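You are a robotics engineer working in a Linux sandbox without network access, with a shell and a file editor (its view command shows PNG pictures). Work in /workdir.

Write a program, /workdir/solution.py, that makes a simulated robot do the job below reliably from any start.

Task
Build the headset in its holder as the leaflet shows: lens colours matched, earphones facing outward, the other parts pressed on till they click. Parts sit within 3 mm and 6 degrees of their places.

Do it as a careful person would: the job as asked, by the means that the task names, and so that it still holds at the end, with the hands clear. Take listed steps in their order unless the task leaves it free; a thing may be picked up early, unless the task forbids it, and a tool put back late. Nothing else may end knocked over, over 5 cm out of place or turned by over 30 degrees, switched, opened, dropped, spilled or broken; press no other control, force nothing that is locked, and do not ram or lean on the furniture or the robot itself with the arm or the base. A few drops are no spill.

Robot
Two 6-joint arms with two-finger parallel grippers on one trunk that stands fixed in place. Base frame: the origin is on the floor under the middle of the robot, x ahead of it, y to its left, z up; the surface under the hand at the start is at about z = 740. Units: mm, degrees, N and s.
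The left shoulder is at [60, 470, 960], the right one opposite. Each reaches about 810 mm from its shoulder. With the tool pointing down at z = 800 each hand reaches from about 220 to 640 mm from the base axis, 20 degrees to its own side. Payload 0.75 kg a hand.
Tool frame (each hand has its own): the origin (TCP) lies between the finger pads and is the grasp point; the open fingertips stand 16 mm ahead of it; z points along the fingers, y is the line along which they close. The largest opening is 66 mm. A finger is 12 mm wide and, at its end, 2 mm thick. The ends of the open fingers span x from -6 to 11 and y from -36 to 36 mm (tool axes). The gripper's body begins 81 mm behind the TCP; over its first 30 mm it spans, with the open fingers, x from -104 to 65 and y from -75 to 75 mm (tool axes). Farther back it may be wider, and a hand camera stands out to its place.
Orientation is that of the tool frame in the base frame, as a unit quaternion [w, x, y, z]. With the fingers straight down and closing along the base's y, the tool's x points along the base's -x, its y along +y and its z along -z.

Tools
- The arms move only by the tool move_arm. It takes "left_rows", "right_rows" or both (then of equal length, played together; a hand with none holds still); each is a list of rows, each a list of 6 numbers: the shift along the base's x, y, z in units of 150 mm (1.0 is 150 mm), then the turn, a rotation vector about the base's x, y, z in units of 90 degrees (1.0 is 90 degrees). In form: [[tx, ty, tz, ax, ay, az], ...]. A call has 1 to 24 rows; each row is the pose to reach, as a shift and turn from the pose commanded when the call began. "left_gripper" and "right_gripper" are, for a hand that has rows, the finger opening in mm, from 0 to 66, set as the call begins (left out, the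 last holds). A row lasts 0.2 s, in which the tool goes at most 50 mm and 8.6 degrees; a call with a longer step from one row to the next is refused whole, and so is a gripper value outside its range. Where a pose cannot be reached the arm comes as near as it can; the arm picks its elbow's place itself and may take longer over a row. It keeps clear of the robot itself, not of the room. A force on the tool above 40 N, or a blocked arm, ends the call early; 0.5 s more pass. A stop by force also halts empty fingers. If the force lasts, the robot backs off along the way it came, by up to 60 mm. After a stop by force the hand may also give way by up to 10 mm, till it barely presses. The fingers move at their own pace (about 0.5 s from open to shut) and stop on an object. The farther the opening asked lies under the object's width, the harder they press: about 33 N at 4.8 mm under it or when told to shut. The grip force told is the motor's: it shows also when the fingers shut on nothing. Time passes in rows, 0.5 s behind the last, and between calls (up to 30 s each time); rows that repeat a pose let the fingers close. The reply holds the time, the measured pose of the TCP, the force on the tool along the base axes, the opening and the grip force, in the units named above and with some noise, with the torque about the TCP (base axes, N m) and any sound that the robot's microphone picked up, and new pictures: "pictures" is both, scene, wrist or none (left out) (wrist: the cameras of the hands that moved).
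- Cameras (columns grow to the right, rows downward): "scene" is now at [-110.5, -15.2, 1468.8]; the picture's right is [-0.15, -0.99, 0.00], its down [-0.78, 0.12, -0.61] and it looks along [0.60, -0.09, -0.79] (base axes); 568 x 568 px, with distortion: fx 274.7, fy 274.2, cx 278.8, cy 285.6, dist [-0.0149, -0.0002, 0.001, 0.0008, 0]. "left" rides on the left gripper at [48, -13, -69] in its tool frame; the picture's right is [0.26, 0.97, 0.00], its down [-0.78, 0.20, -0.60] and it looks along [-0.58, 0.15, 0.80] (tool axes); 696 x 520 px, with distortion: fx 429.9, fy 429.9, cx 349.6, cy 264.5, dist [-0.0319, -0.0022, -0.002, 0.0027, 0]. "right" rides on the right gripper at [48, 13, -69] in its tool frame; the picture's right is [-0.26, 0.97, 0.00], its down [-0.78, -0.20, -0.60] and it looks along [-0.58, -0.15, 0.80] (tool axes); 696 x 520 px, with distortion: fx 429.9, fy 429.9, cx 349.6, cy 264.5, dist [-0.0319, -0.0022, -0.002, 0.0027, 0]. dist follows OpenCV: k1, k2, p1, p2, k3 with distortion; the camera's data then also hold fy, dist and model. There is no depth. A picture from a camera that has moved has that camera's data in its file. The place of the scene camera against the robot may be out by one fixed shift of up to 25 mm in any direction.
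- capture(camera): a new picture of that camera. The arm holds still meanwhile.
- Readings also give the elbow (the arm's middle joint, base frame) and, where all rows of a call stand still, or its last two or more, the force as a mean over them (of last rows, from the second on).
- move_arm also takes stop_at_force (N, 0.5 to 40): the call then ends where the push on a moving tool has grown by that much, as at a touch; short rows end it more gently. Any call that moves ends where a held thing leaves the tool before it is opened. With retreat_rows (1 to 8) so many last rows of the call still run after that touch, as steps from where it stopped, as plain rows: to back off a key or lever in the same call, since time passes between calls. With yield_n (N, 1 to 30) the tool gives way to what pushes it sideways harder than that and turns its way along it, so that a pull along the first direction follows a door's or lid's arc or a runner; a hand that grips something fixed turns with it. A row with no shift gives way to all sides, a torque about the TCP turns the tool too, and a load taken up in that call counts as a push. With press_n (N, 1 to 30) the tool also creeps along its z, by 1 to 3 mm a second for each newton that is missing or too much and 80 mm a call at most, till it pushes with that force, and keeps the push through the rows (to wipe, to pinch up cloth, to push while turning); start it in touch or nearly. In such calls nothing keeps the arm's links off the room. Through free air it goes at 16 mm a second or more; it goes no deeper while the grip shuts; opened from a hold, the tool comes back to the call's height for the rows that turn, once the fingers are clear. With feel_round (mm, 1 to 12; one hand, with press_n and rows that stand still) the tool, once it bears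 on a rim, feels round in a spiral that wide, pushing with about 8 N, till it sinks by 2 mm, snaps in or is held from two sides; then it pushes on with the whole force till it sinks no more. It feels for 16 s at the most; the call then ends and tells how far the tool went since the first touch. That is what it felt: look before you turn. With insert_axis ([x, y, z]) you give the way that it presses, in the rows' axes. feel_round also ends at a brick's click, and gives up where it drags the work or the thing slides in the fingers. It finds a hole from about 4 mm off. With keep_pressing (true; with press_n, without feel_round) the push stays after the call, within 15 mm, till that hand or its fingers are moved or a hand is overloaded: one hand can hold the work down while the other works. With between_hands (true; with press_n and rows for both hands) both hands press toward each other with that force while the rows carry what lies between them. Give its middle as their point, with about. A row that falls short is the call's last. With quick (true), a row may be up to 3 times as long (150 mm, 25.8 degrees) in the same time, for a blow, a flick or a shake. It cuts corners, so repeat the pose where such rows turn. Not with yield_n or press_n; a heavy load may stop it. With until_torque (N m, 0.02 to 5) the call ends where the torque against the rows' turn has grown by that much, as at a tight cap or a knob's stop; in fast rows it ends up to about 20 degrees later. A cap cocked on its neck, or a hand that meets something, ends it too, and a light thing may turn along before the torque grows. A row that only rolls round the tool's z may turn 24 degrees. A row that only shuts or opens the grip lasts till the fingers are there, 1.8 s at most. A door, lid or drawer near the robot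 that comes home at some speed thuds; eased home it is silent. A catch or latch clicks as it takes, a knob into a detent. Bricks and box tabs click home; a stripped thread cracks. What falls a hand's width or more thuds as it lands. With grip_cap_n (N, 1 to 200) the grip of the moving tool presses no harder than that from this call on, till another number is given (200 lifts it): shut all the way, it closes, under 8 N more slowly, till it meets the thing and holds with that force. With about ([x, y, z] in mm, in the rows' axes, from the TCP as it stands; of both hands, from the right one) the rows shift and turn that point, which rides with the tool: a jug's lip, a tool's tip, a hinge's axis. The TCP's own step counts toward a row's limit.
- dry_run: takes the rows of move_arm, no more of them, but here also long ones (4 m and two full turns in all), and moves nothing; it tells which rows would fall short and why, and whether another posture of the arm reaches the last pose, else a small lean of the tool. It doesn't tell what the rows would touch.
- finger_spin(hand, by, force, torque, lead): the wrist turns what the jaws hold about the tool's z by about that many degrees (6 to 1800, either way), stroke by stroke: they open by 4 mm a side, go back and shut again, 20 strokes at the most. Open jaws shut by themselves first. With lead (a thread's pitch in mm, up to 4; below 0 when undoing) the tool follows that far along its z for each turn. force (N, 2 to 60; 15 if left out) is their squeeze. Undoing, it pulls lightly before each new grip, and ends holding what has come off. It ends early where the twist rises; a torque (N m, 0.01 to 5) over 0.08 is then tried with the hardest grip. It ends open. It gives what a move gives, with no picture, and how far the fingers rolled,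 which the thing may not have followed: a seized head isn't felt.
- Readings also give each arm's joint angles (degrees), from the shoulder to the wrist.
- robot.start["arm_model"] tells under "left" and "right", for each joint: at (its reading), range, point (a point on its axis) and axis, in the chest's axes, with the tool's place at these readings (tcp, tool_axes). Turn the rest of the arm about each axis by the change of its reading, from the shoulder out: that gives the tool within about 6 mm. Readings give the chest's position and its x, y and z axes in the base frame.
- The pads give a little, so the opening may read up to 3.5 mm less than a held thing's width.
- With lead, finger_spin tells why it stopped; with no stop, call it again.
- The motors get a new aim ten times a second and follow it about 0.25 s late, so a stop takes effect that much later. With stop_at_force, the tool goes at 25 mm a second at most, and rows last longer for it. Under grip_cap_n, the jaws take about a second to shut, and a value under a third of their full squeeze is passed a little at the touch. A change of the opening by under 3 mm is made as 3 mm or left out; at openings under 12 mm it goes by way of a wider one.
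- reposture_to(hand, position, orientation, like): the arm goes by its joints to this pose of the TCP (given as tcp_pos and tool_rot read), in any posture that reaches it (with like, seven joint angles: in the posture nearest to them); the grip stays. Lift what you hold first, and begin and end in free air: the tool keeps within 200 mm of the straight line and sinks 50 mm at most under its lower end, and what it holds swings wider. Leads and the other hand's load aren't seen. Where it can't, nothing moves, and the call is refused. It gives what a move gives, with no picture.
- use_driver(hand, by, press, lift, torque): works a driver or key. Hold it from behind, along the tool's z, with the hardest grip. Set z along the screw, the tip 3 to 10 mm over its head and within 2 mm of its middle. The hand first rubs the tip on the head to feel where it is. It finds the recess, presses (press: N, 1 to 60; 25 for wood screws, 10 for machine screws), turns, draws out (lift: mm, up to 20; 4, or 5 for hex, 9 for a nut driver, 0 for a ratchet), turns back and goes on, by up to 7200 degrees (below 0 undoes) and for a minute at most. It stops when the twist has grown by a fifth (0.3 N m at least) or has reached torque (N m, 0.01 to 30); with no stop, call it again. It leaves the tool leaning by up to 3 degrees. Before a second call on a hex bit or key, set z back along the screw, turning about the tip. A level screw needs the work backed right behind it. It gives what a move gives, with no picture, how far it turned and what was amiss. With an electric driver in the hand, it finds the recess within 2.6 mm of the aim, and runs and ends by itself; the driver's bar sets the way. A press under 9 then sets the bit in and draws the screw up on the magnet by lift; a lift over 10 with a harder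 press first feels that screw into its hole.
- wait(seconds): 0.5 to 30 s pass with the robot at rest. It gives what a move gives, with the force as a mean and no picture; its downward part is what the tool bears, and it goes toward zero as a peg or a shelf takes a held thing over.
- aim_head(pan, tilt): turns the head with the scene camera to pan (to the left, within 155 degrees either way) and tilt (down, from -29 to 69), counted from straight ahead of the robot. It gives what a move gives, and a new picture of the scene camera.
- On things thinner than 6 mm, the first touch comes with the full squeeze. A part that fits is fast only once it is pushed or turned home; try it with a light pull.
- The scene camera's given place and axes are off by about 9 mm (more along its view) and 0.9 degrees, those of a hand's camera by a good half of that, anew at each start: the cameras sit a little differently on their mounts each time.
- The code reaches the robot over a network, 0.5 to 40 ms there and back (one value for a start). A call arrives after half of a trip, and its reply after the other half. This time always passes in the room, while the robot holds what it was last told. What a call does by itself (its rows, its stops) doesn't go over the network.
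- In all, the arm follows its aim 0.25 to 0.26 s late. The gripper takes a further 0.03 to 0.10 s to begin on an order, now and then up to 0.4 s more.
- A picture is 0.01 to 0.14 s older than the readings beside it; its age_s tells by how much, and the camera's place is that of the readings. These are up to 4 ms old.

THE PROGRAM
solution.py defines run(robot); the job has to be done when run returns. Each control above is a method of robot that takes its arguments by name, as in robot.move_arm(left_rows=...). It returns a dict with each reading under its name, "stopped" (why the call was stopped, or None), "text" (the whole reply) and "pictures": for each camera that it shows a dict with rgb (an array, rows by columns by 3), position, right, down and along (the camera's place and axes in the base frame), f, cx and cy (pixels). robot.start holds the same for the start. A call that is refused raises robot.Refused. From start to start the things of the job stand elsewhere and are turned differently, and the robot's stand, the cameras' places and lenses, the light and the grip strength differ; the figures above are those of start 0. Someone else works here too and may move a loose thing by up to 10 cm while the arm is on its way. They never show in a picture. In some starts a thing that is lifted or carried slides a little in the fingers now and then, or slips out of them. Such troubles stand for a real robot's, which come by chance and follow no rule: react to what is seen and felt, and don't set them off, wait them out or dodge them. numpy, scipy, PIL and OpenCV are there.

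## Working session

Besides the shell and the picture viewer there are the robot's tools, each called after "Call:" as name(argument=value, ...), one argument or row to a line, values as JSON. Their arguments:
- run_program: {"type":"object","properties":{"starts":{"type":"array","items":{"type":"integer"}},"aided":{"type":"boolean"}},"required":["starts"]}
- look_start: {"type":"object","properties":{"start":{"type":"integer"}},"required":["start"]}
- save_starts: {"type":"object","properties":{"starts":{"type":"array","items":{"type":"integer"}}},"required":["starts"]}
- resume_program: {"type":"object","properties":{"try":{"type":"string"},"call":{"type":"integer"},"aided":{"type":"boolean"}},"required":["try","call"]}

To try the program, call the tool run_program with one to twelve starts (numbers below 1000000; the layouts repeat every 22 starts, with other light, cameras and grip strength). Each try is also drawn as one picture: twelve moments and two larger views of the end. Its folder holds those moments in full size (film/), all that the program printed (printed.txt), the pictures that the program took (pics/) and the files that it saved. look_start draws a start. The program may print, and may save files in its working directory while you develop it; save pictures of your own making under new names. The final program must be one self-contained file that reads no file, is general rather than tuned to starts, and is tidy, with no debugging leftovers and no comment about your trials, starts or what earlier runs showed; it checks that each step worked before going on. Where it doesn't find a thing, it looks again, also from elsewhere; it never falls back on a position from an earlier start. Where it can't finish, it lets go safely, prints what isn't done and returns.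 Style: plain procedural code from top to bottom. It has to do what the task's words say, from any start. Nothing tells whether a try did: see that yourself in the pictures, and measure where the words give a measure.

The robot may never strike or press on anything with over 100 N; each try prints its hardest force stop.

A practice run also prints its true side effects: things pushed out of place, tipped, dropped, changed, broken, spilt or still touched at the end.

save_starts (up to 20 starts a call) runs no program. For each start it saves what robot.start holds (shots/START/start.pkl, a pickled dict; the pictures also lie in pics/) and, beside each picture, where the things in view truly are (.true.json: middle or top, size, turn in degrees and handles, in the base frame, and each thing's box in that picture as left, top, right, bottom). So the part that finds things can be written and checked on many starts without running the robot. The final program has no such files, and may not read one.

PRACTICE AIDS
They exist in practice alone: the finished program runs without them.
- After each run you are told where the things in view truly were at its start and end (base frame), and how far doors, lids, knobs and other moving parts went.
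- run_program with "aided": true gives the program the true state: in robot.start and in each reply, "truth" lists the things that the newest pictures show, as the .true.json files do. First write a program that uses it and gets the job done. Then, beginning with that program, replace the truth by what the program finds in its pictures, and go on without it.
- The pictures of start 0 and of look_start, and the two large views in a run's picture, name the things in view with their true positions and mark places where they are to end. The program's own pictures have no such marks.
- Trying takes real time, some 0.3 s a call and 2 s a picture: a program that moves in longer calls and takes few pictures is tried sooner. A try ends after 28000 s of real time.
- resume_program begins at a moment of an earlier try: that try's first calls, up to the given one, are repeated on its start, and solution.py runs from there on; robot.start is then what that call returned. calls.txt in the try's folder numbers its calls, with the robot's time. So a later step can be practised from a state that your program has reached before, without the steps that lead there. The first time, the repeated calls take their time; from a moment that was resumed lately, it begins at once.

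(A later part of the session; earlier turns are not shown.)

```bash
cd /workdir; cat src/3arm.py src/4belief.py
```

```text
# ---------------------------------------------------------------- the arms

HANDS = ("left", "right")
SHOULDER = {"left": np.array([60, 470, 960.0]), "right": np.array([60, -470, 960.0])}
MIRROR = {"left": np.array([-1, 1, 1, -1, 1, -1]), "right": np.ones(6)}
UPPER_ARM, FOREARM, HAND_LENGTH, ELBOW_BEND = 305.94, 300.0, 199.7, 11.31


def links(hand, q):
    """The frames of the six joints and of the tool, counted from the shoulder."""
    q = q * MIRROR[hand]
    steps = [turn("z", q[0]), turn("y", q[1] + ELBOW_BEND), pose(UPPER_ARM * Z) @ turn("y", q[2] - ELBOW_BEND),
             pose(FOREARM * Z) @ turn("z", q[3]), turn("y", q[4]), turn("z", q[5]), pose(HAND_LENGTH * Z)]
    return np.array(list(itertools.accumulate(steps, np.matmul)))


def read_pose(hand, q):
    """The pose that the robot tells for these joint angles."""
    return pose(SHOULDER[hand]) @ links(hand, q)[6]


def joint_slopes(hand, q, point=None):
    """The nudge of the tool, or of a point that rides with it, for one degree at each joint."""
    frames = links(hand, q)
    axes = frames[range(6), :3, [2, 1, 1, 2, 1, 2]] * MIRROR[hand][:, None]
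    lever = (frames[6, :3, 3] if point is None else point) - frames[:6, :3, 3]
    return np.c_[np.radians(np.cross(axes, lever)), axes].T


def angles_for(hand, T):
    """Joint angles for one or many tool poses counted from the shoulder; out of reach, the elbow is straight."""
    wrist = T[..., :3, 3] - HAND_LENGTH * T[..., :3, 2]
    d = np.clip(norm(wrist), 50, UPPER_ARM + FOREARM - 0.1)
    swing, slope = np.arctan2(wrist[..., 1], wrist[..., 0]), np.arctan2(norm(wrist[..., :2]), wrist[..., 2])
    upper = slope - np.arccos((UPPER_ARM ** 2 + d ** 2 - FOREARM ** 2) / (2 * UPPER_ARM * d))
    fore = slope + np.arccos((FOREARM ** 2 + d ** 2 - UPPER_ARM ** 2) / (2 * FOREARM * d))
    c, s, cf, sf = np.cos(swing), np.sin(swing), np.cos(fore), np.sin(fore)
    W = np.stack([c * cf, s * cf, -sf, -s, c, 0 * c, c * sf, s * sf, cf], -1).reshape(c.shape + (3, 3)) @ T[..., :3, :3]
    q = np.stack([swing, upper, fore - upper, np.arctan2(W[..., 1, 2], W[..., 0, 2]), np.arccos(np.clip(W[..., 2, 2], -1, 1)),
                  np.arctan2(W[..., 2, 1], -W[..., 2, 0])], -1)
    return (np.degrees(q) + [0, -ELBOW_BEND, ELBOW_BEND, 0, 0, 0]) * MIRROR[hand]


def sag(hand, q):
    """Degrees by which the arm's own weight pulls each joint off its command."""
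    frames = links(hand, q)
    weights = [(2, 7.85, 0.7 * frames[2, :3, 3]), (3, 7.36, apply(frames[2], 0.55 * FOREARM * Z)),
               (5, 1.18, apply(frames[5], 45 * Z)), (6, 7.06, apply(frames[5], [-8, 0, 95]))]
    torque = sum(-np.degrees(joint_slopes(hand, q, point)[2]) * newtons / 1000 * (np.arange(6) < carried_by)
                 for carried_by, newtons, point in weights)
    return torque * [0, 0.135, 0.135, 0.9, 0.5, 0]


def resting_aim(hand, q):
    """The commanded pose with which an arm rests at these joint angles, as at the start and after a stop."""
    return read_pose(hand, q - sag(hand, q))


def told_pose(reply, hand):
    return pose(reply[f"{hand}_tcp_pos"], Rotation.from_quat(np.roll(reply[f"{hand}_tool_rot"], -1)).as_matrix())


def told_angles(reply, hand):
    """The joint angles, sharpened with the more finely told pose of the tool."""
    q = np.delete(reply[f"{hand}_joint angles"], 2)
    scale = np.array([0.08] * 3 + [0.04] * 3)
    slopes = np.vstack([joint_slopes(hand, q) / scale[:, None], np.eye(6) / 0.04])
    return q + np.linalg.lstsq(slopes, np.r_[between(read_pose(hand, q), told_pose(reply, hand)) / scale, np.zeros(6)], rcond=None)[0]
# ---------------------------------------------------------------- what is believed: one Kalman filter over all poses

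FRAMES = [hand + kind for hand in HANDS for kind in (" base", "", " camera")] + ["scene camera", *MODELS]
SLOT = {name: slice(6 * i, 6 * i + 6) for i, name in enumerate(FRAMES + [hand + " joints" for hand in HANDS])}
STATES = 6 * len(SLOT)
DRIFT = np.array([0.5] * 3 + [0.1] * 3)
BELIEF = {}
ARM = {}


def believe(name, parent, T, spread):
    """Starts a frame anew: its pose in its parent, and the doubt about it (mm and degrees)."""
    BELIEF["parent"][name], BELIEF["pose"][name] = parent, T
    BELIEF["cov"][SLOT[name]] = BELIEF["cov"][:, SLOT[name]] = 0
    doubt(name, spread)


def doubt(name, spread, pivot=None):
    """Adds doubt about a frame: shifts along its parent's axes, and turns about its origin or a pivot."""
    slopes = np.diag(np.array(spread, float))
    if pivot is not None:
        slopes = carried(slopes, pose(pivot), BELIEF["pose"][name])
    BELIEF["cov"][SLOT[name], SLOT[name]] += slopes @ slopes.T


def forget(name):
    BELIEF["parent"].pop(name, None)


def known():
    return [name for name in MODELS if name in BELIEF["parent"]]


def loose_parts():
    return [name for name in known() if name in PARTS and BELIEF["parent"][name] is None]


def carried(slopes, source, target):
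    """Slopes of a frame's nudge, turned into those of another frame that rides with it."""
    return np.vstack([slopes[:3] + np.radians(np.cross(slopes[3:].T, target[:3, 3] - source[:3, 3])).T, slopes[3:]])


def turned(T, slopes):
    return np.vstack([T[:3, :3] @ slopes[:3], T[:3, :3] @ slopes[3:]])


def frame(name):
    """A frame's pose in the room, and the slopes of its nudge with the filter's states."""
    if name is None:
        return np.eye(4), np.zeros((6, STATES))
    above, slopes = frame(BELIEF["parent"][name])
    if name in HANDS:
        q, base = ARM[name]["q"] + BELIEF["joints"][name], above
        above = base @ links(name, q)[6]
        slopes = carried(slopes, base, above)
        slopes[:, SLOT[name + " joints"]] = turned(base, joint_slopes(name, q))
    T = above @ BELIEF["pose"][name]
    slopes = carried(slopes, above, T)
    slopes[:, SLOT[name]] = turned(above, np.eye(6))
    return T, slopes


def where(name):
    return frame(name)[0]


def relative(name, other):
    """The pose of one frame in another, and its slopes."""
    (T, slopes), (O, others) = frame(name), frame(other)
    return inv(O) @ T, turned(inv(O), slopes - carried(others, O, T))


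def attach(name, parent, spread):
    """Lets a thing ride with another frame from now on."""
    change = np.eye(STATES)
    BELIEF["pose"][name], change[SLOT[name]] = relative(name, parent)
    BELIEF["parent"][name], BELIEF["cov"] = parent, change @ BELIEF["cov"] @ change.T
    doubt(name, spread)


def moved_by(hand, travel):
    """What the arm's model leaves unexplained changes slowly along the hand's way."""
    kept, slot = np.exp(-travel / 300), SLOT[hand]
    BELIEF["pose"][hand] = nudged(np.eye(4), kept * between(np.eye(4), BELIEF["pose"][hand]))
    BELIEF["cov"][slot] *= kept
    BELIEF["cov"][:, slot] *= kept
    doubt(hand, DRIFT * np.sqrt(1.02 - kept ** 2))


def shift_belief(start, step):
    BELIEF["pose"] = {name: nudged(T, step[SLOT[name]]) for name, T in start["pose"].items()}
    BELIEF["joints"] = {hand: q + step[SLOT[hand + " joints"]] for hand, q in start["joints"].items()}


def weigh(cov, slopes, weight, misses):
    """The filter's step and new covariance after some measurements."""
    cov = np.linalg.solve(np.eye(STATES) + cov @ (slopes.T * weight) @ slopes, cov)
    return cov @ (slopes.T @ (weight * misses)), (cov + cov.T) / 2


def constrain(name, other, wanted, spread):
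    """Takes in that a frame has a certain pose in another, within some spread."""
    T, slopes = relative(name, other)
    step, BELIEF["cov"] = weigh(BELIEF["cov"], slopes, 1 / np.square(spread, dtype=float), between(T, wanted))
    shift_belief(BELIEF, step)


def begin_belief(start):
    BELIEF.update(parent={}, pose={}, joints={}, cov=np.zeros((STATES, STATES)))
    for hand in HANDS:
        q = told_angles(start, hand)
        ARM[hand] = {"q": q, "width": start[f"{hand}_gripper_width"], "aim": resting_aim(hand, q), "bias": np.zeros(6), "push": 0.0}
        BELIEF["joints"][hand] = np.zeros(6)
        doubt(hand + " joints", [1, 1, 1, 2, 2, 2])
        believe(hand + " base", None, pose(SHOULDER[hand]), [4, 4, 4, 0.3, 0.3, 0.3])
        believe(hand, hand + " base", np.eye(4), DRIFT)
        believe(hand + " camera", hand, inv(told_pose(start, hand)) @ prepare(start["pictures"][hand])["told"], [5, 5, 5, 0.5, 0.5, 0.5])


def tool_at(hand, q):
    """Where the tool truly is when the joints read so."""
    return BELIEF["pose"][hand + " base"] @ links(hand, q + BELIEF["joints"][hand])[6] @ BELIEF["pose"][hand]


def reading_for(hand, T):
    """What the joints read when the tool truly has this pose."""
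    return angles_for(hand, inv(BELIEF["pose"][hand + " base"]) @ T @ inv(BELIEF["pose"][hand])) - BELIEF["joints"][hand]


# ---------------------------------------------------------------- measuring in pictures


@functools.lru_cache(maxsize=64)
def fingers_model(width):
    return shape(*[(FINGER_BLACK, points * [1, side, 1] + side * width / 2 * Y) for side in (1, -1) for points in FINGER])


def arm_solids(hand):
    """The fingers, the palm and the forearm, each with its pose."""
    forearm = where(hand + " base") @ links(hand, ARM[hand]["q"] + BELIEF["joints"][hand])[3]
    return [(fingers_model(round(ARM[hand]["width"], 1)), where(hand)), (PALM, where(hand)), (FOREARM_MODEL, forearm)]


def scene_of(camera):
    """Names of all that may show in a camera's picture, and their models with poses in the camera."""
    to_camera = inv(where(camera))
    members = [("table", TABLE_TOP, pose(where("body")[:3, 3] if known() else 0))] + [(name, MODELS[name], where(name)) for name in known()]
    for hand in HANDS:
        members += [(hand, *solid) for solid in arm_solids(hand)[:1 if camera == hand + " camera" else 3]]
    return [m[0] for m in members], [(model, to_camera @ T) for _, model, T in members], to_camera[:3, 2]


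def outline_slopes(view, camera, names):
    """The outline points of the named things, and the slopes of their places with the filter's states."""
    members, scene, up = scene_of(camera)
    edges = outline(view, scene, up, [members.index(name) for name in names])
    slopes, owned = np.zeros((len(edges["owner"]), STATES)), {}
    for name in names:
        owned[name] = own = edges["owner"] == members.index(name)
        T, moves = relative(name, camera)
        slopes[own] = pixel_slopes(view, T, edges["points"][own], edges["normal"][own]) @ moves
    return edges, slopes, owned


def unsure(slopes, cov):
    """How many pixels an outline may be off."""
    return np.sqrt(((slopes @ cov) * slopes).sum() / max(len(slopes), 1))


def best_draw(view, edges, slopes, cov):
    """The shifts of an outline's points for the best of many poses drawn from the belief."""
    spread = unsure(slopes, cov)
    shifts, alike = edge_matches(view, edges, int(min(3.5 * spread, 80)))
    values, vectors = np.linalg.eigh(slopes @ cov @ slopes.T)
    draws = np.random.default_rng(0).normal(size=(3000, 6))
    predicted = 1.2 * draws * np.sqrt(np.abs(values[-6:])) @ vectors[:, -6:].T
    score = (alike ** 3 * np.exp(-0.5 * ((shifts - predicted[..., None]) / (1 + spread / 6)) ** 2)).max(2).mean(1)
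    return predicted[np.argmax(score - 0.002 * (draws ** 2).sum(1))]


def without_swell(rows, weight, edges, owned):
    """Measurements of outlines, less what it would explain if a small part were drawn a little too wide or narrow all round."""
    for own in (own for name, own in owned.items() if own.any() and name in SMALL):
        outward = np.sign(((edges["pixels"][own] - edges["pixels"][own].mean(0)) * edges["normal"][own]).sum(1))
        total = weight[own].sum() + 1e-9
        rows[own] -= (1 - (1 + 0.7 ** 2 * total) ** -0.5) * np.outer(outward, outward * weight[own] @ rows[own] / total)
    return rows


def fit_picture(view, camera, names):
    """Pulls the belief onto the edges in a picture; tells for each thing in view which share of its outline fits."""
    start, step, rough = dict(BELIEF), np.zeros(STATES), BELIEF["cov"]
    edges, slopes, owned = outline_slopes(view, camera, names)
    names = sorted((name for name in names if owned[name].sum() >= 12), key=lambda name: -owned[name].sum())
    if not names:
        return {}
    for name, sliding in itertools.product(names, (True, False)):
        own = owned[name]
        spread, mine = unsure(slopes[own], rough), {key: value[own] for key, value in edges.items()}
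        if spread < 4 or own.sum() < 12 or sliding and name in HANDS:
            continue
        if sliding:
            asked = mine["normal"] @ best_shift(view, mine, min(4 * spread, 90), 2 + (spread > 12))[0]
        else:
            asked = best_draw(view, mine, slopes[own], rough)
        change, rough = weigh(rough, slopes[own], np.full(own.sum(), (0.15 if sliding else 0.4) / own.sum()), asked)
        step += change
        shift_belief(start, step)
        edges, slopes, owned = outline_slopes(view, camera, names)
    widest = max(unsure(slopes[own], rough) for own in owned.values())
    for reach in (20, 12, 6, 3)[int(widest < 3) + int(widest < 1):]:
        if len(slopes) < 12:
            return dict.fromkeys(names, 0.0)
        shifts, alike = edge_matches(view, edges, reach)
        drawn = slopes @ step
        share = sum(own / (1 + own.sum() / 60) for own in owned.values())
        for spread in np.maximum(reach / np.array([2, 3, 4]), 1):
            asked, trust = pull(shifts, alike, slopes @ step - drawn, spread)
            weight = trust * share / (0.3 + 0.4 * spread) ** 2
            rows = without_swell(np.c_[slopes, asked + drawn], weight, edges, owned)
            step, BELIEF["cov"] = weigh(start["cov"], rows[:, :-1], weight, rows[:, -1])
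        shift_belief(start, step)
        if reach > 3:
            edges, slopes, owned = outline_slopes(view, camera, names)
    return {name: float(trust[own].sum() / max(own.sum(), 12)) for name, own in owned.items()}


def observe(view, camera, names):
    """Takes in a picture, leaving out the things that don't fit it; tells how well each thing in view fits."""
    before, failed = copy.deepcopy(BELIEF), {}
    while True:
        fits = fit_picture(view, camera, [name for name in names if name not in failed]) if len(failed) < len(names) else {}
        bad = {name: fit for name, fit in fits.items() if fit < min(FITS, min(fits.values()) + 0.1)}
        if not bad:
            return {**fits, **failed}
        failed.update(bad)
        BELIEF.update(copy.deepcopy(before))


FITS = 0.42
```

```bash
cd /workdir; cat src/5find.py src/6plan.py
```

```text
# ---------------------------------------------------------------- finding things on the table

REGION = (200.0, 860.0, -620.0, 520.0)
WORK_AREA = np.array([(-256, -520), (400, 366)])
MISTAKEN = {name: [] for name in PARTS}
MISSED = dict.fromkeys(MODELS, 0)


def colour_features(rgb):
    """How dark, light, blue and orange some colours are; all four are zero for the wood of the table."""
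    total = rgb.sum(-1) + 20
    warm, red = (rgb[..., 0] - rgb[..., 2]) / total, (rgb[..., 0] - rgb[..., 1]) / total
    blue, orange = np.clip((-warm - 0.05) / 0.1, 0, 1), np.clip((red - 0.14) / 0.08, 0, 1)
    plain = np.clip(np.maximum((0.12 - warm) / 0.06, (200 - total) / 60), 0, 1) * (1 - blue) * (1 - orange)
    shade = np.pi / 2 * np.clip(np.log(total / 130) / np.log(480 / 130), 0, 1)
    return np.stack([plain * np.cos(shade), plain * np.sin(shade), blue, orange], -1).astype(np.float32)


def survey_picture(view, camera):
    """Adds to a view its colour features, with the light taken out by the table's colour, and what is already explained."""
    rgb = cv2.GaussianBlur(view["rgb"], (0, 0), 0.6)
    total = rgb.sum(-1) + 20
    wood = rgb[((rgb[..., 0] - rgb[..., 2]) / total > 0.07) & ((rgb[..., 0] - rgb[..., 1]) / total < 0.11) & (total > 170)]
    view["features"] = colour_features(rgb * WOOD / (np.median(wood, axis=0) if len(wood) > 2000 else WOOD))
    _, scene, up = scene_of(camera)
    grid = np.stack(np.meshgrid(*(np.arange(0, n, 4.0) for n in view["size"])), -1)
    taken = (cast(view, scene[1:], up, grid.reshape(-1, 2))[1] >= 0).reshape(grid.shape[:2]).astype(np.uint8)
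    view["free"] = 1.0 - cv2.dilate(cv2.resize(taken, tuple(view["size"]), interpolation=cv2.INTER_NEAREST), np.ones((7, 7))).astype(np.float32)
    view["features"] *= view["free"][..., None]
    view["small"] = {}


def from_above(view, C, image, height, cell):
    """An image laid out on a level plane over the region of the work, and the places of its cells."""
    x, y = np.meshgrid(np.arange(*REGION[:2], cell), np.arange(*REGION[2:], cell), indexing="ij")
    places = np.stack([x, y, np.full(x.shape, height)], -1)
    pixels = project(view, apply(inv(C), places)).astype(np.float32)
    return cv2.remap(image, np.clip(pixels, -9, 9999), None, cv2.INTER_LINEAR), places


def in_work_area(places):
    local = places[..., :2] - where("body")[:2, 3]
    return ((local > WORK_AREA[0]) & (local < WORK_AREA[1])).all(-1)


def likely_places(view, C, model, height):
    """The few places where the picture shows a patch of about the model's size and colour."""
    radius = np.sort(np.ptp(model["points"], axis=0))[1:].mean() / 2
    look = sum(colour_features(0.85 * s["colour"]) * np.sort(np.ptp(s["points"], axis=0))[1:].prod() for s in model["solids"])
    image, places = from_above(view, C, view["features"] @ (look / norm(look)).astype(np.float32), height, max(2.0, radius / 10))
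    sigma = 0.7 * min(radius / 2, 10)
    patch = cv2.GaussianBlur(image, (0, 0), sigma) - 0.8 * cv2.GaussianBlur(image, (0, 0), 2 * sigma)
    peaks = (patch == cv2.dilate(patch, np.ones((9, 9)))) & (patch > 0.06)
    if "body" in known():
        peaks &= in_work_area(places)
    return places[peaks][np.argsort(-patch[peaks])[:8]]


def overlap(view, C, model, T, reach):
    """Slides a model's silhouette about in the picture; gives its best likeness (0 to 1) and its pose there."""
    in_camera = inv(C) @ T
    corners = project(view, apply(in_camera, model["points"]))
    stride = max(1, int(np.ptp(corners, axis=0).max() / 30))
    low, high = (corners.min(0) / stride).astype(int) - 4, (corners.max(0) / stride).astype(int) + 5
    if (high < 0).any() or (low * stride > view["size"]).any() or stride > 30:
        return 0.0, T
    grid = (np.stack(np.meshgrid(np.arange(low[0], high[0]), np.arange(low[1], high[1])), -1) + 0.5) * stride - 0.5
    _, owner, colour = cast(view, [(model, in_camera)], C[2, :3], grid.reshape(-1, 2))
    drawn = cv2.GaussianBlur(colour_features(colour).reshape(*grid.shape[:2], 4), (0, 0), 0.6)
    window = cv2.dilate((owner >= 0).reshape(grid.shape[:2]).astype(np.float32), np.ones((7, 7)))
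    if stride not in view["small"]:
        small = cv2.blur(view["features"], (stride, stride))[stride // 2::stride, stride // 2::stride]
        view["small"][stride] = np.pad(small, ((80, 80), (80, 80), (0, 0)))
    n = int(np.clip(reach * view["f"][0] / in_camera[2, 3] / stride, 2, 30))
    field = view["small"][stride][low[1] - n + 80:high[1] + n + 80, low[0] - n + 80:high[0] + n + 80]
    score = 2 * cv2.matchTemplate(field, drawn, cv2.TM_CCORR) / (cv2.matchTemplate((field ** 2).sum(2), window, cv2.TM_CCORR) + (drawn ** 2).sum() + 1)
    y, x = np.unravel_index(score.argmax(), score.shape)
    centre = apply(T, model["points"]).mean(0)
    ray = C[:3, :3] @ rays(view, project(view, apply(inv(C), centre)) + np.array([x - n, y - n]) * stride)
    return float(score[y, x]), pose(C[:3, 3] + ray * (centre[2] - C[2, 3]) / ray[2] - centre) @ T


def guesses(view, C, name, ways_up, place):
    """The few likeliest poses of a thing that lies on the table about some place, each with its likeness to the picture."""
    model, found = MODELS[name], []
    for rest in ways_up:
        centre, size = middle(name, rest), np.ptp(apply(rest, model["points"]), axis=0).max()
        tried = [overlap(view, C, model, pose([*place[:2], TABLE]) @ turn("z", yaw) @ pose(-centre * [1, 1, 0]) @ rest, 0.45 * size)
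                 for yaw in ([0] if alike_all_round(name, rest) else range(0, 360, 15))]
        for k, (score, T) in enumerate(tried):
            if score > 0.3 and score >= max(tried[k - 1][0], tried[(k + 1) % len(tried)][0]):
                found.append(max((overlap(view, C, model, nudged(T, np.r_[0, 0, 0, 0, 0, yaw]), 0.15 * size)
                                  for yaw in ([0] if alike_all_round(name, rest) else (-5, 0, 5))), key=first))
    return sorted(found, key=first, reverse=True)[:3 + len(ways_up)]


def alike_all_round(name, T):
    return name in PARTS and PARTS[name]["round"] and abs(T[2, 2]) > 0.95


def rests(name):
    return [rest for rest, _ in PARTS[name]["rests"]]


def middle(name, T):
    points = MODELS[name]["points"]
    return apply(T, (points.min(0) + points.max(0)) / 2)


def lay(name, camera, T):
    """Believes that a thing lies on the table, about where a camera shows it; close by another thing, it may lean on that."""
    leaning = name in SMALL and clearance(placed(T, MODELS[name]["points"] @ np.eye(3, 4)), obstacles(name), 0) < 3
    believe(name, camera, inv(where(camera)) @ T, [0] * 6)
    attach(name, None, [4, 4, 0, 0, 0, 0 if alike_all_round(name, T) else 5])
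    doubt(name, [0, 0, 4, 9, 9, 0])
    constrain(name, None, T, [1e3, 1e3, 1.5, 9, 9, 1e3] if leaning else [1e3, 1e3, 0.2, 0.3, 0.3, 1e3])


def colour_shows(view, camera, name):
    """Whether the picture has blue or orange where a lens part should have it."""
    T = relative(name, camera)[0]
    corners = project(view, apply(T, MODELS[name]["points"]))
    pixels = np.stack(np.meshgrid(*np.linspace(corners.min(0), corners.max(0), 50).T), -1).reshape(-1, 2)
    colour = cast(view, [(MODELS[name], T)], where(camera)[2, :3], pixels)[2]
    drawn = colour_features(colour)[:, 2:] * (colour.max(1, keepdims=True) > 60)
    return (drawn * sample(view["features"], pixels[None])[0, :, 2:]).sum() > 0.25 * drawn.sum() + 15


def identify(view, camera, name, ways_up):
    """Tries guesses at a thing's pose against the picture's edges; gives the best score and pose for each likely place."""
    C, before, found = where(camera), copy.deepcopy(BELIEF), []
    places = likely_places(view, C, MODELS[name], TABLE + middle(name, ways_up[0])[2])
    by_place = sorted(filter(None, (guesses(view, C, name, ways_up, place) for place in places)), key=lambda some: -some[0][0])
    for some in by_place[:4]:
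        best = (0.0, some[0][1])
        for T in (T for score, T in some if score > max(0.4, some[0][0] - 0.1, by_place[0][0][0] - 0.25)):
            lay(name, camera, T)
            fit = fit_picture(view, camera, [name]).get(name, 0.0)
            if fit > FITS and ("lens" not in name or colour_shows(view, camera, name)):
                best = max(best, (overlap(view, where(camera), MODELS[name], where(name), 0)[0] * np.sqrt(fit), where(name)), key=first)
            BELIEF.update(copy.deepcopy(before))
        found.append(best)
    return found


def spot_parts(view, camera, names, any_way_up=False):
    """Adds to the belief those of the named parts that a picture shows clearly enough; a later picture has to confirm them.
    Small ones have to show more clearly, and so has any part at a place where it was wrongly seen before."""
    survey_picture(view, camera)
    found = [(score, T, name) for name in names if name not in known()
             for score, T in identify(view, camera, name, rests(name)[:None if any_way_up else 1]) if in_work_area(middle(name, T))]
    taken = []
    for score, T, name in sorted(found, key=first, reverse=True):
        enough = (0.68 - 0.08 * any_way_up if name in SMALL else 0.42) + 0.05 * sum(norm(middle(name, T) - place) < 20 for place in MISTAKEN[name])
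        if score > enough and name not in known() and all(norm(middle(name, T) - place) > 25 for place in taken):
            lay(name, camera, T)
            fit_picture(view, camera, [name])
            taken.append(middle(name, T))
            MISSED[name] = 2


def lies_turned_round(view, camera, name):
    """Whether a loose part fits a picture better when turned round; if so, that is believed from now on."""
    before, T, tried = copy.deepcopy(BELIEF), where(name), []
    centre = pose(middle(name, T))
    for yaw in (0, 180):
        lay(name, camera, centre @ turn("z", yaw) @ inv(centre) @ T)
        tried.append((fit_picture(view, camera, [name]).get(name, 0), copy.deepcopy(BELIEF)))
        BELIEF.update(copy.deepcopy(before))
    if tried[1][0] > 1.07 * tried[0][0]:
        BELIEF.update(tried[1][1])
    return tried[1][0] > 1.07 * tried[0][0]


def find_leaflet(view, camera):
    """The leaflet leans somewhere behind the body: a light sheet with bare table before and beside its foot."""
    along, up = np.linspace(-200, 200, 15), np.array([8, 25, 45, 70])
    inside = [(0, y, 8) for y in along] + [(0, y, z) for y in (-203, 203) for z in up]
    outside = [(0, y, -10) for y in along] + [(0, y, z) for y in (-220, 220) for z in up]
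    marks = apply(LEAFLET_LEAN, inside + outside)
    light = np.where(view["free"] > 0, view["features"][..., 1], 0.5).astype(np.float32)
    feet = np.stack(np.meshgrid(np.arange(70, 380, 5), np.arange(-260, 260, 8), [0]), -1).reshape(-1, 1, 3)
    best = (0.0, None)
    for yaw in range(-30, 31, 2):
        seen = sample(light, project(view, apply(relative("body", camera)[0], feet + apply(turn("z", yaw), marks))))
        score = seen[:, :len(inside)].mean(1) - seen[:, len(inside):].mean(1)
        best = max(best, (score.max(), pose(feet[score.argmax(), 0]) @ turn("z", yaw)), key=first)
    if best[0] > 0.25:
        believe("leaflet", "body", best[1], [0] * 6)
# ---------------------------------------------------------------- room to move

ROOMY = 12.0
ROBOT_PLATE = shape((DARK, box(-200, 185, -620, 620, 600, 840)))
NEXT_WORKPLACE = shape((DARK, box(30, 320, -1200, -470, 0, 70)), (DARK, box(290, 450, -1200, -540, 0, 275)))
LOWEST = np.array([-100, -60, 29, -165, 14, -168])
HIGHEST = np.array([100, 68, 165, 165, 121, 168])
EASE, AT_LIMIT = np.array([10, 8, 42, 40, 18, 15]), np.array([1, 1, 2.5, 1, 1.5, 1])


def other(hand):
    return HANDS[1 - HANDS.index(hand)]


def held_by(hand):
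    return next((name for name in PARTS if BELIEF["parent"].get(name) == hand), None)


def shut_hand():
    """Points on the shut hand: x, y, z, the room that each needs, and to which side it moves as the fingers open."""
    points = []
    for back in (0, 3, 7, 12, 18, 25, 33, 43, 54, 65, 78):
        low, high = max(-0.5 - 0.353 * back, -23), 9.5 + 0.205 * back + 7 * (back > 50)
        for y in {0.095 * back + 0.9, min(0.9 + 0.425 * back, 18.3 + 0.095 * back)}:
            points += [(x, side * y, 15.4 - back, 0.05 * back, side) for x in np.linspace(low, high, 3 + back // 18) for side in (1, -1)]
    points += [(x, y, z, 12, 0) for x in (-16, 3, 22) for y in np.linspace(-69, 69, 9) for z in (-86, -105)]
    points += [(x, y, z, 17, 0) for x, z in ((54, -76), (45, -100), (-40, -112), (-65, -118), (-93, -107), (-95, -122)) for y in (-13, 13)]
    return np.array(points + [(0, 0, z, 42, 0) for z in (-135, -165, -200)])


SHUT_HAND = shut_hand()


def hand_points(width):
    return SHUT_HAND[:, :4] + np.multiply.outer(np.minimum(width, 66) / 2, np.outer(SHUT_HAND[:, 4], [0, 1, 0, 0]))


def skin(model, radius):
    """Points along a model's edges, with the room that they need."""
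    points = np.vstack([np.linspace(a, b, 2 + int(norm(b - a) / 10)) for a, b, _, _ in model["edges"]])
    points = points[np.unique((points / 6).round(), axis=0, return_index=True)[1]]
    return np.c_[points, np.full(len(points), radius)]


def placed(T, points):
    """Points with radii, brought to many poses."""
    moved = points[..., :3] @ np.swapaxes(T[..., :3, :3], -1, -2) + T[..., None, :3, 3]
    return np.concatenate([moved, np.broadcast_to(points[..., 3:], moved.shape[:-1] + (1,))], -1)


def arm_points(hand, T, points):
    """The given points of the hand at many tool poses, and points along the forearm."""
    q = np.radians(angles_for(hand, pose(-SHOULDER[hand]) @ T) * MIRROR[hand] + [0, ELBOW_BEND, 0, 0, 0, 0])
    swing, upper = q[..., 0], q[..., 1]
    elbow = SHOULDER[hand] + UPPER_ARM * np.stack([np.cos(swing) * np.sin(upper), np.sin(swing) * np.sin(upper), np.cos(upper)], -1)
    forearm = np.linspace(T[..., :3, 3] - HAND_LENGTH * T[..., :3, 2], elbow, 7, axis=-2)
    return np.concatenate([placed(T, points), np.concatenate([forearm, np.full(forearm.shape[:-1] + (1,), 42)], -1)], -2)


def clearance(points, solids, floor=TABLE):
    """The least gap that each set of points leaves to the table and to some models; no more than ROOMY."""
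    flat = points.reshape(-1, 4)
    gap = np.minimum(flat[:, 2] - floor - flat[:, 3], ROOMY)
    low, high = (flat[:, :3] - flat[:, 3:] - ROOMY).T.copy(), (flat[:, :3] + flat[:, 3:] + ROOMY).T.copy()
    for model, T in solids:
        corners = apply(T, model["points"])
        near = np.flatnonzero(low[2] < corners[:, 2].max())
        for axis in (0, 1):
            near = near[(low[axis, near] < corners[:, axis].max()) & (high[axis, near] > corners[:, axis].min())]
        local = np.c_[apply(inv(T), flat[near, :3]), np.ones(len(near))]
        for solid in model["solids"] if len(near) else ():
            distance = (solid["planes"] @ local.T).max(0)
            if solid["hole"] is not None:
                distance = np.maximum(distance, -(solid["hole"] @ local.T).max(0))
            gap[near] = np.minimum(gap[near], distance - flat[near, 3])
    return gap.reshape(points.shape[:-1]).min(-1)


def obstacles(*but):
    """The known things, but for some; the robot's own plate; and the other kit that stands on the table to the right."""
    fixed = [(ROBOT_PLATE, np.eye(4))] + ([(NEXT_WORKPLACE, where("body"))] if known() else [])
    return [(MODELS[name], where(name)) for name in known() if name not in but] + fixed


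def strain(hand, T):
    """How awkward some tool poses are for an arm; infinite where it can't take them."""
    q = reading_for(hand, T)
    margin = np.minimum(q - LOWEST, HIGHEST - q)
    return np.where((margin > 0).all(-1), np.maximum(1 - margin / EASE, 0) ** 2 @ AT_LIMIT, np.inf)


def nearest_reading(hand, T):
    """Joint angles for a tool pose; beyond the arm's limits, the fingertips keep their place and the tool leans."""
    q, weights = reading_for(hand, T), np.array([1, 1, 1, 0.3, 0.3, 0.3])
    free = (LOWEST - 2 < q) & (q < HIGHEST)
    for _ in range(0 if free.all() else 8):
        q = np.clip(q, LOWEST - 2, HIGHEST)
        slopes = joint_slopes(hand, q, apply(links(hand, q)[6], PAD))[:, free] * weights[:, None]
        q[free] += np.clip(np.linalg.lstsq(slopes, between(tool_at(hand, q) @ pose(PAD), T @ pose(PAD)) * weights, rcond=0.01)[0], -8, 8)
    return np.clip(q, LOWEST - 2, HIGHEST)


# ---------------------------------------------------------------- where to look from

SIGHT = pose(rot=turn("x", 9)[:3, :3])
VIEWS = np.array([turn("z", around) @ turn("y", 180 - slant) @ turn("z", roll)
                  for around in range(0, 360, 15) for slant in range(8, 90, 9) for roll in range(0, 360, 20)])


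def viewpoint(hand, point, distance, slant, unlike=()):
    """A tool pose from which the hand's camera sees a point: about so far from straight down, and not along the directions in unlike."""
    ahead = VIEWS[:, :3, 2]
    T = pose(point) @ VIEWS @ pose(-distance * Z) @ inv(SIGHT) @ inv(BELIEF["pose"][hand + " camera"])
    cost = strain(hand, T) + ((np.degrees(np.arccos(-ahead[:, 2])) - slant) / 20) ** 2 + norm(reading_for(hand, T) - ARM[hand]["q"]) / 120
    cost += sum(3 * np.maximum(np.abs(ahead @ direction) - 0.3, 0) ** 2 / 0.49 for direction in unlike)
    order = np.argsort(cost)[:np.isfinite(cost).sum()]
    solids = obstacles(held_by(hand)) + arm_solids(other(hand))
    for chosen in np.split(order, range(150, len(order), 150))[:6] if len(order) else ():
        free = clearance(arm_points(hand, T[chosen], hand_points(66) + [0, 0, 0, 22]), solids) > 5
        line = point - ahead[chosen, None] * np.linspace(30, distance, 20)[:, None]
        blocked = clearance(np.concatenate([line, np.full(line.shape[:2] + (1,), 0.0)], -1), solids) < 8
        if free.any():
            return T[chosen[free][np.argmin((cost[chosen] + 4 * blocked)[free])]]
    return None


# ---------------------------------------------------------------- how to take a part and where to bring it

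OPEN_TO_TAKE, OPEN_TO_LEAVE, HOVER = 14.0, 8.0, 55.0


def backed_off(tools, distance):
    return tools @ pose(-distance * Z)


def ease(hand, name, poses, rise):
    """How awkward each grasp of a part is in some poses that differ only in place and heading, leaving other things aside."""
    part = PARTS[name]
    points = placed(poses[0] @ part["grasps"], hand_points(part["widths"]))
    able = (points[..., 2] - points[..., 3]).min(1) > TABLE - 1
    tools = poses[:, None] @ part["grasps"][able]
    cost = np.full((len(poses), len(able)), np.inf)
    lean = np.degrees(np.arccos(np.clip(-tools[..., 2, 2], -1, 1)))
    nearby = np.maximum(strain(hand, pose(rise * Z) @ tools), strain(hand, backed_off(tools, HOVER / 2)))
    cost[:, able] = np.maximum(strain(hand, tools), nearby / 2) + np.minimum((lean / 50) ** 2, 2)
    return cost + part["costs"] / 2


def room(hand, name, T, solids, rise=HOVER, opening=OPEN_TO_TAKE):
    """The cost of each grasp of a part in one pose, with what little room some solids leave."""
    part = PARTS[name]
    cost = ease(hand, name, T[None], rise)[0]
    tight = np.zeros(len(cost))
    for back, wider in ((0, opening), (0, 0), (15, opening), (35, opening), (HOVER, opening)):
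        able = np.flatnonzero(np.isfinite(cost + tight))
        points = arm_points(hand, backed_off(T @ part["grasps"][able], back), hand_points(part["widths"][able] + wider))
        gap = clearance(points, solids, TABLE - 3)
        if wider:
            gap = np.minimum(gap, clearance(points, [(MODELS[name], T)], 0) + 3)
        tight[able] = np.maximum(tight[able], np.where(gap > 1.5, (np.maximum(7 - gap, 0) / 3.5) ** 2, np.inf))
    return cost + tight


def obstacles_by_then(name, *but):
    """What will be in the way when it is a part's turn."""
    earlier = list(PARTS)[:list(PARTS).index(name)]
    return obstacles(name, *earlier, *but) + [(MODELS[built], where("body") @ PARTS[built]["goal"]) for built in earlier]


def on_table(places, margin):
    """Whether places lie amid where the parts lay at first, or no more than some margin outside."""
    return (places[..., :2] @ BARE["planes"][:, :2].T + BARE["planes"][:, 2]).max(-1) < margin


def behind_body(places, margin):
    """Whether places lie behind the body, as seen from the robot, or within some margin of there."""
    local = apply(inv(where("body")), places)
    return (local[..., 0] > 65 - margin) & (np.abs(local[..., 1]) < 165 + margin)


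def free_poses(name, rest, solids, yaws=range(0, 360, 15)):
    """Poses on the bare table, amid where the parts lay, in which a part may be set down; and how crowded it is there."""
    places = np.stack(np.meshgrid(np.arange(290, 640, 30), np.arange(-420, 400, 30), [TABLE]), -1).reshape(-1, 3)
    places = places[on_table(places, 0) & ~behind_body(places, 30) & (norm(places[:, None] - np.reshape(BLOCKED, (-1, 3))) > 70).all(1)]
    rest = pose(-middle(name, rest) * [1, 1, 0]) @ rest
    poses = np.array([pose(place) for place in places])[:, None] @ np.array([turn("z", yaw) @ rest for yaw in yaws])
    outline_points = placed(poses, MODELS[name]["points"][::1 + len(MODELS[name]["points"]) // 40] @ np.eye(3, 4))
    free = clearance(outline_points, solids, 0) > 11
    crowded = sum(clearance(np.c_[places + 8 * Z, np.full(len(places), radius)][:, None], solids, 0) < 0 for radius in (30, 50, 75))
    return poses[free], np.broadcast_to(0.4 * crowded[:, None], free.shape)[free]


def next_move(name, early=False):
    """The first move of the easiest way to bring a part to its place, if need be with stops on the table (early: with one at least).
    Gives the way's cost, the hand, the grasp's index, and the frame and pose to leave the part in."""
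    part, twins = PARTS[name], PARTS[name]["twins"]
    now, then = obstacles(name), obstacles_by_then(name)
    takes = np.array([room(hand, name, where(name), now) for hand in HANDS])
    for hand, index in (entry[1:] for entry in TRIED if entry[0] == name):
        takes[HANDS.index(hand)] += 1.5 * (np.abs(part["grasps"] - part["grasps"][index]).max((1, 2)) < 2)
    fits = 1.5 * np.array([room(hand, name, where("body") @ part["goal"], then, part["depth"] + 25, OPEN_TO_LEAVE) for hand in HANDS])
    poses, risks, costs = [part["goal"][None]], [[0]], [fits[None]]
    for rest, risk in part["rests"] if early or (takes + fits[:, twins].min(1)).min() > EASY else ():
        yaws = [0] if alike_all_round(name, rest) else range(0, 360, 15)
        some, crowded = free_poses(name, rest, now + then, yaws) if np.isfinite(risk) else ((), ())
        if len(some):
            poses.append(some)
            risks.append(risk + crowded)
            costs.append(np.stack([ease(hand, name, some, HOVER) for hand in HANDS], 1))
    poses, risks, costs = np.concatenate(poses), np.concatenate(risks), np.concatenate(costs).astype(np.float32)
    checked = {0}
    while True:
        onward = np.r_[0, np.full(len(poses) - 1, np.inf)].astype(np.float32)
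        for _ in range(3):
            holding = (costs + onward[:, None, None]).min(0)[:, twins].min(1)
            onward[1:] = risks[1:] + (costs[1:] + holding).min((1, 2))
        way, taking = [], takes
        while len(way) < 5 and (not way or way[-1][-1]):
            leaving = costs + np.r_[np.inf if early and not way else 0, onward[1:]].astype(np.float32)[:, None, None]
            total = taking[:, None] + leaving.min(0)[:, twins]
            h, k, index = np.unravel_index(total.argmin(), total.shape)
            way.append((total.min(), h, k, index, leaving[:, h, twins[k, index]].argmin()))
            taking = costs[way[-1][-1]]
        cost, h, k, index, stop = way[0]
        unchecked = {move[-1] for move in way} - checked
        if not unchecked or not np.isfinite(cost):
            return cost, HANDS[h], index, None if stop else "body", poses[stop] @ turn("z", 360 * k / len(twins))
        for stop in unchecked:
            costs[stop] = [room(hand, name, poses[stop], now + then) for hand in HANDS]
            alike = norm(poses[:, :3, 3] - poses[stop, :3, 3]) < 10
            risks[alike] += 0.2 * (np.arange(len(poses)) != stop)[alike]
        checked |= unchecked


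EASY = 6.0
BARE, TRIED, BLOCKED = {}, [], []
```

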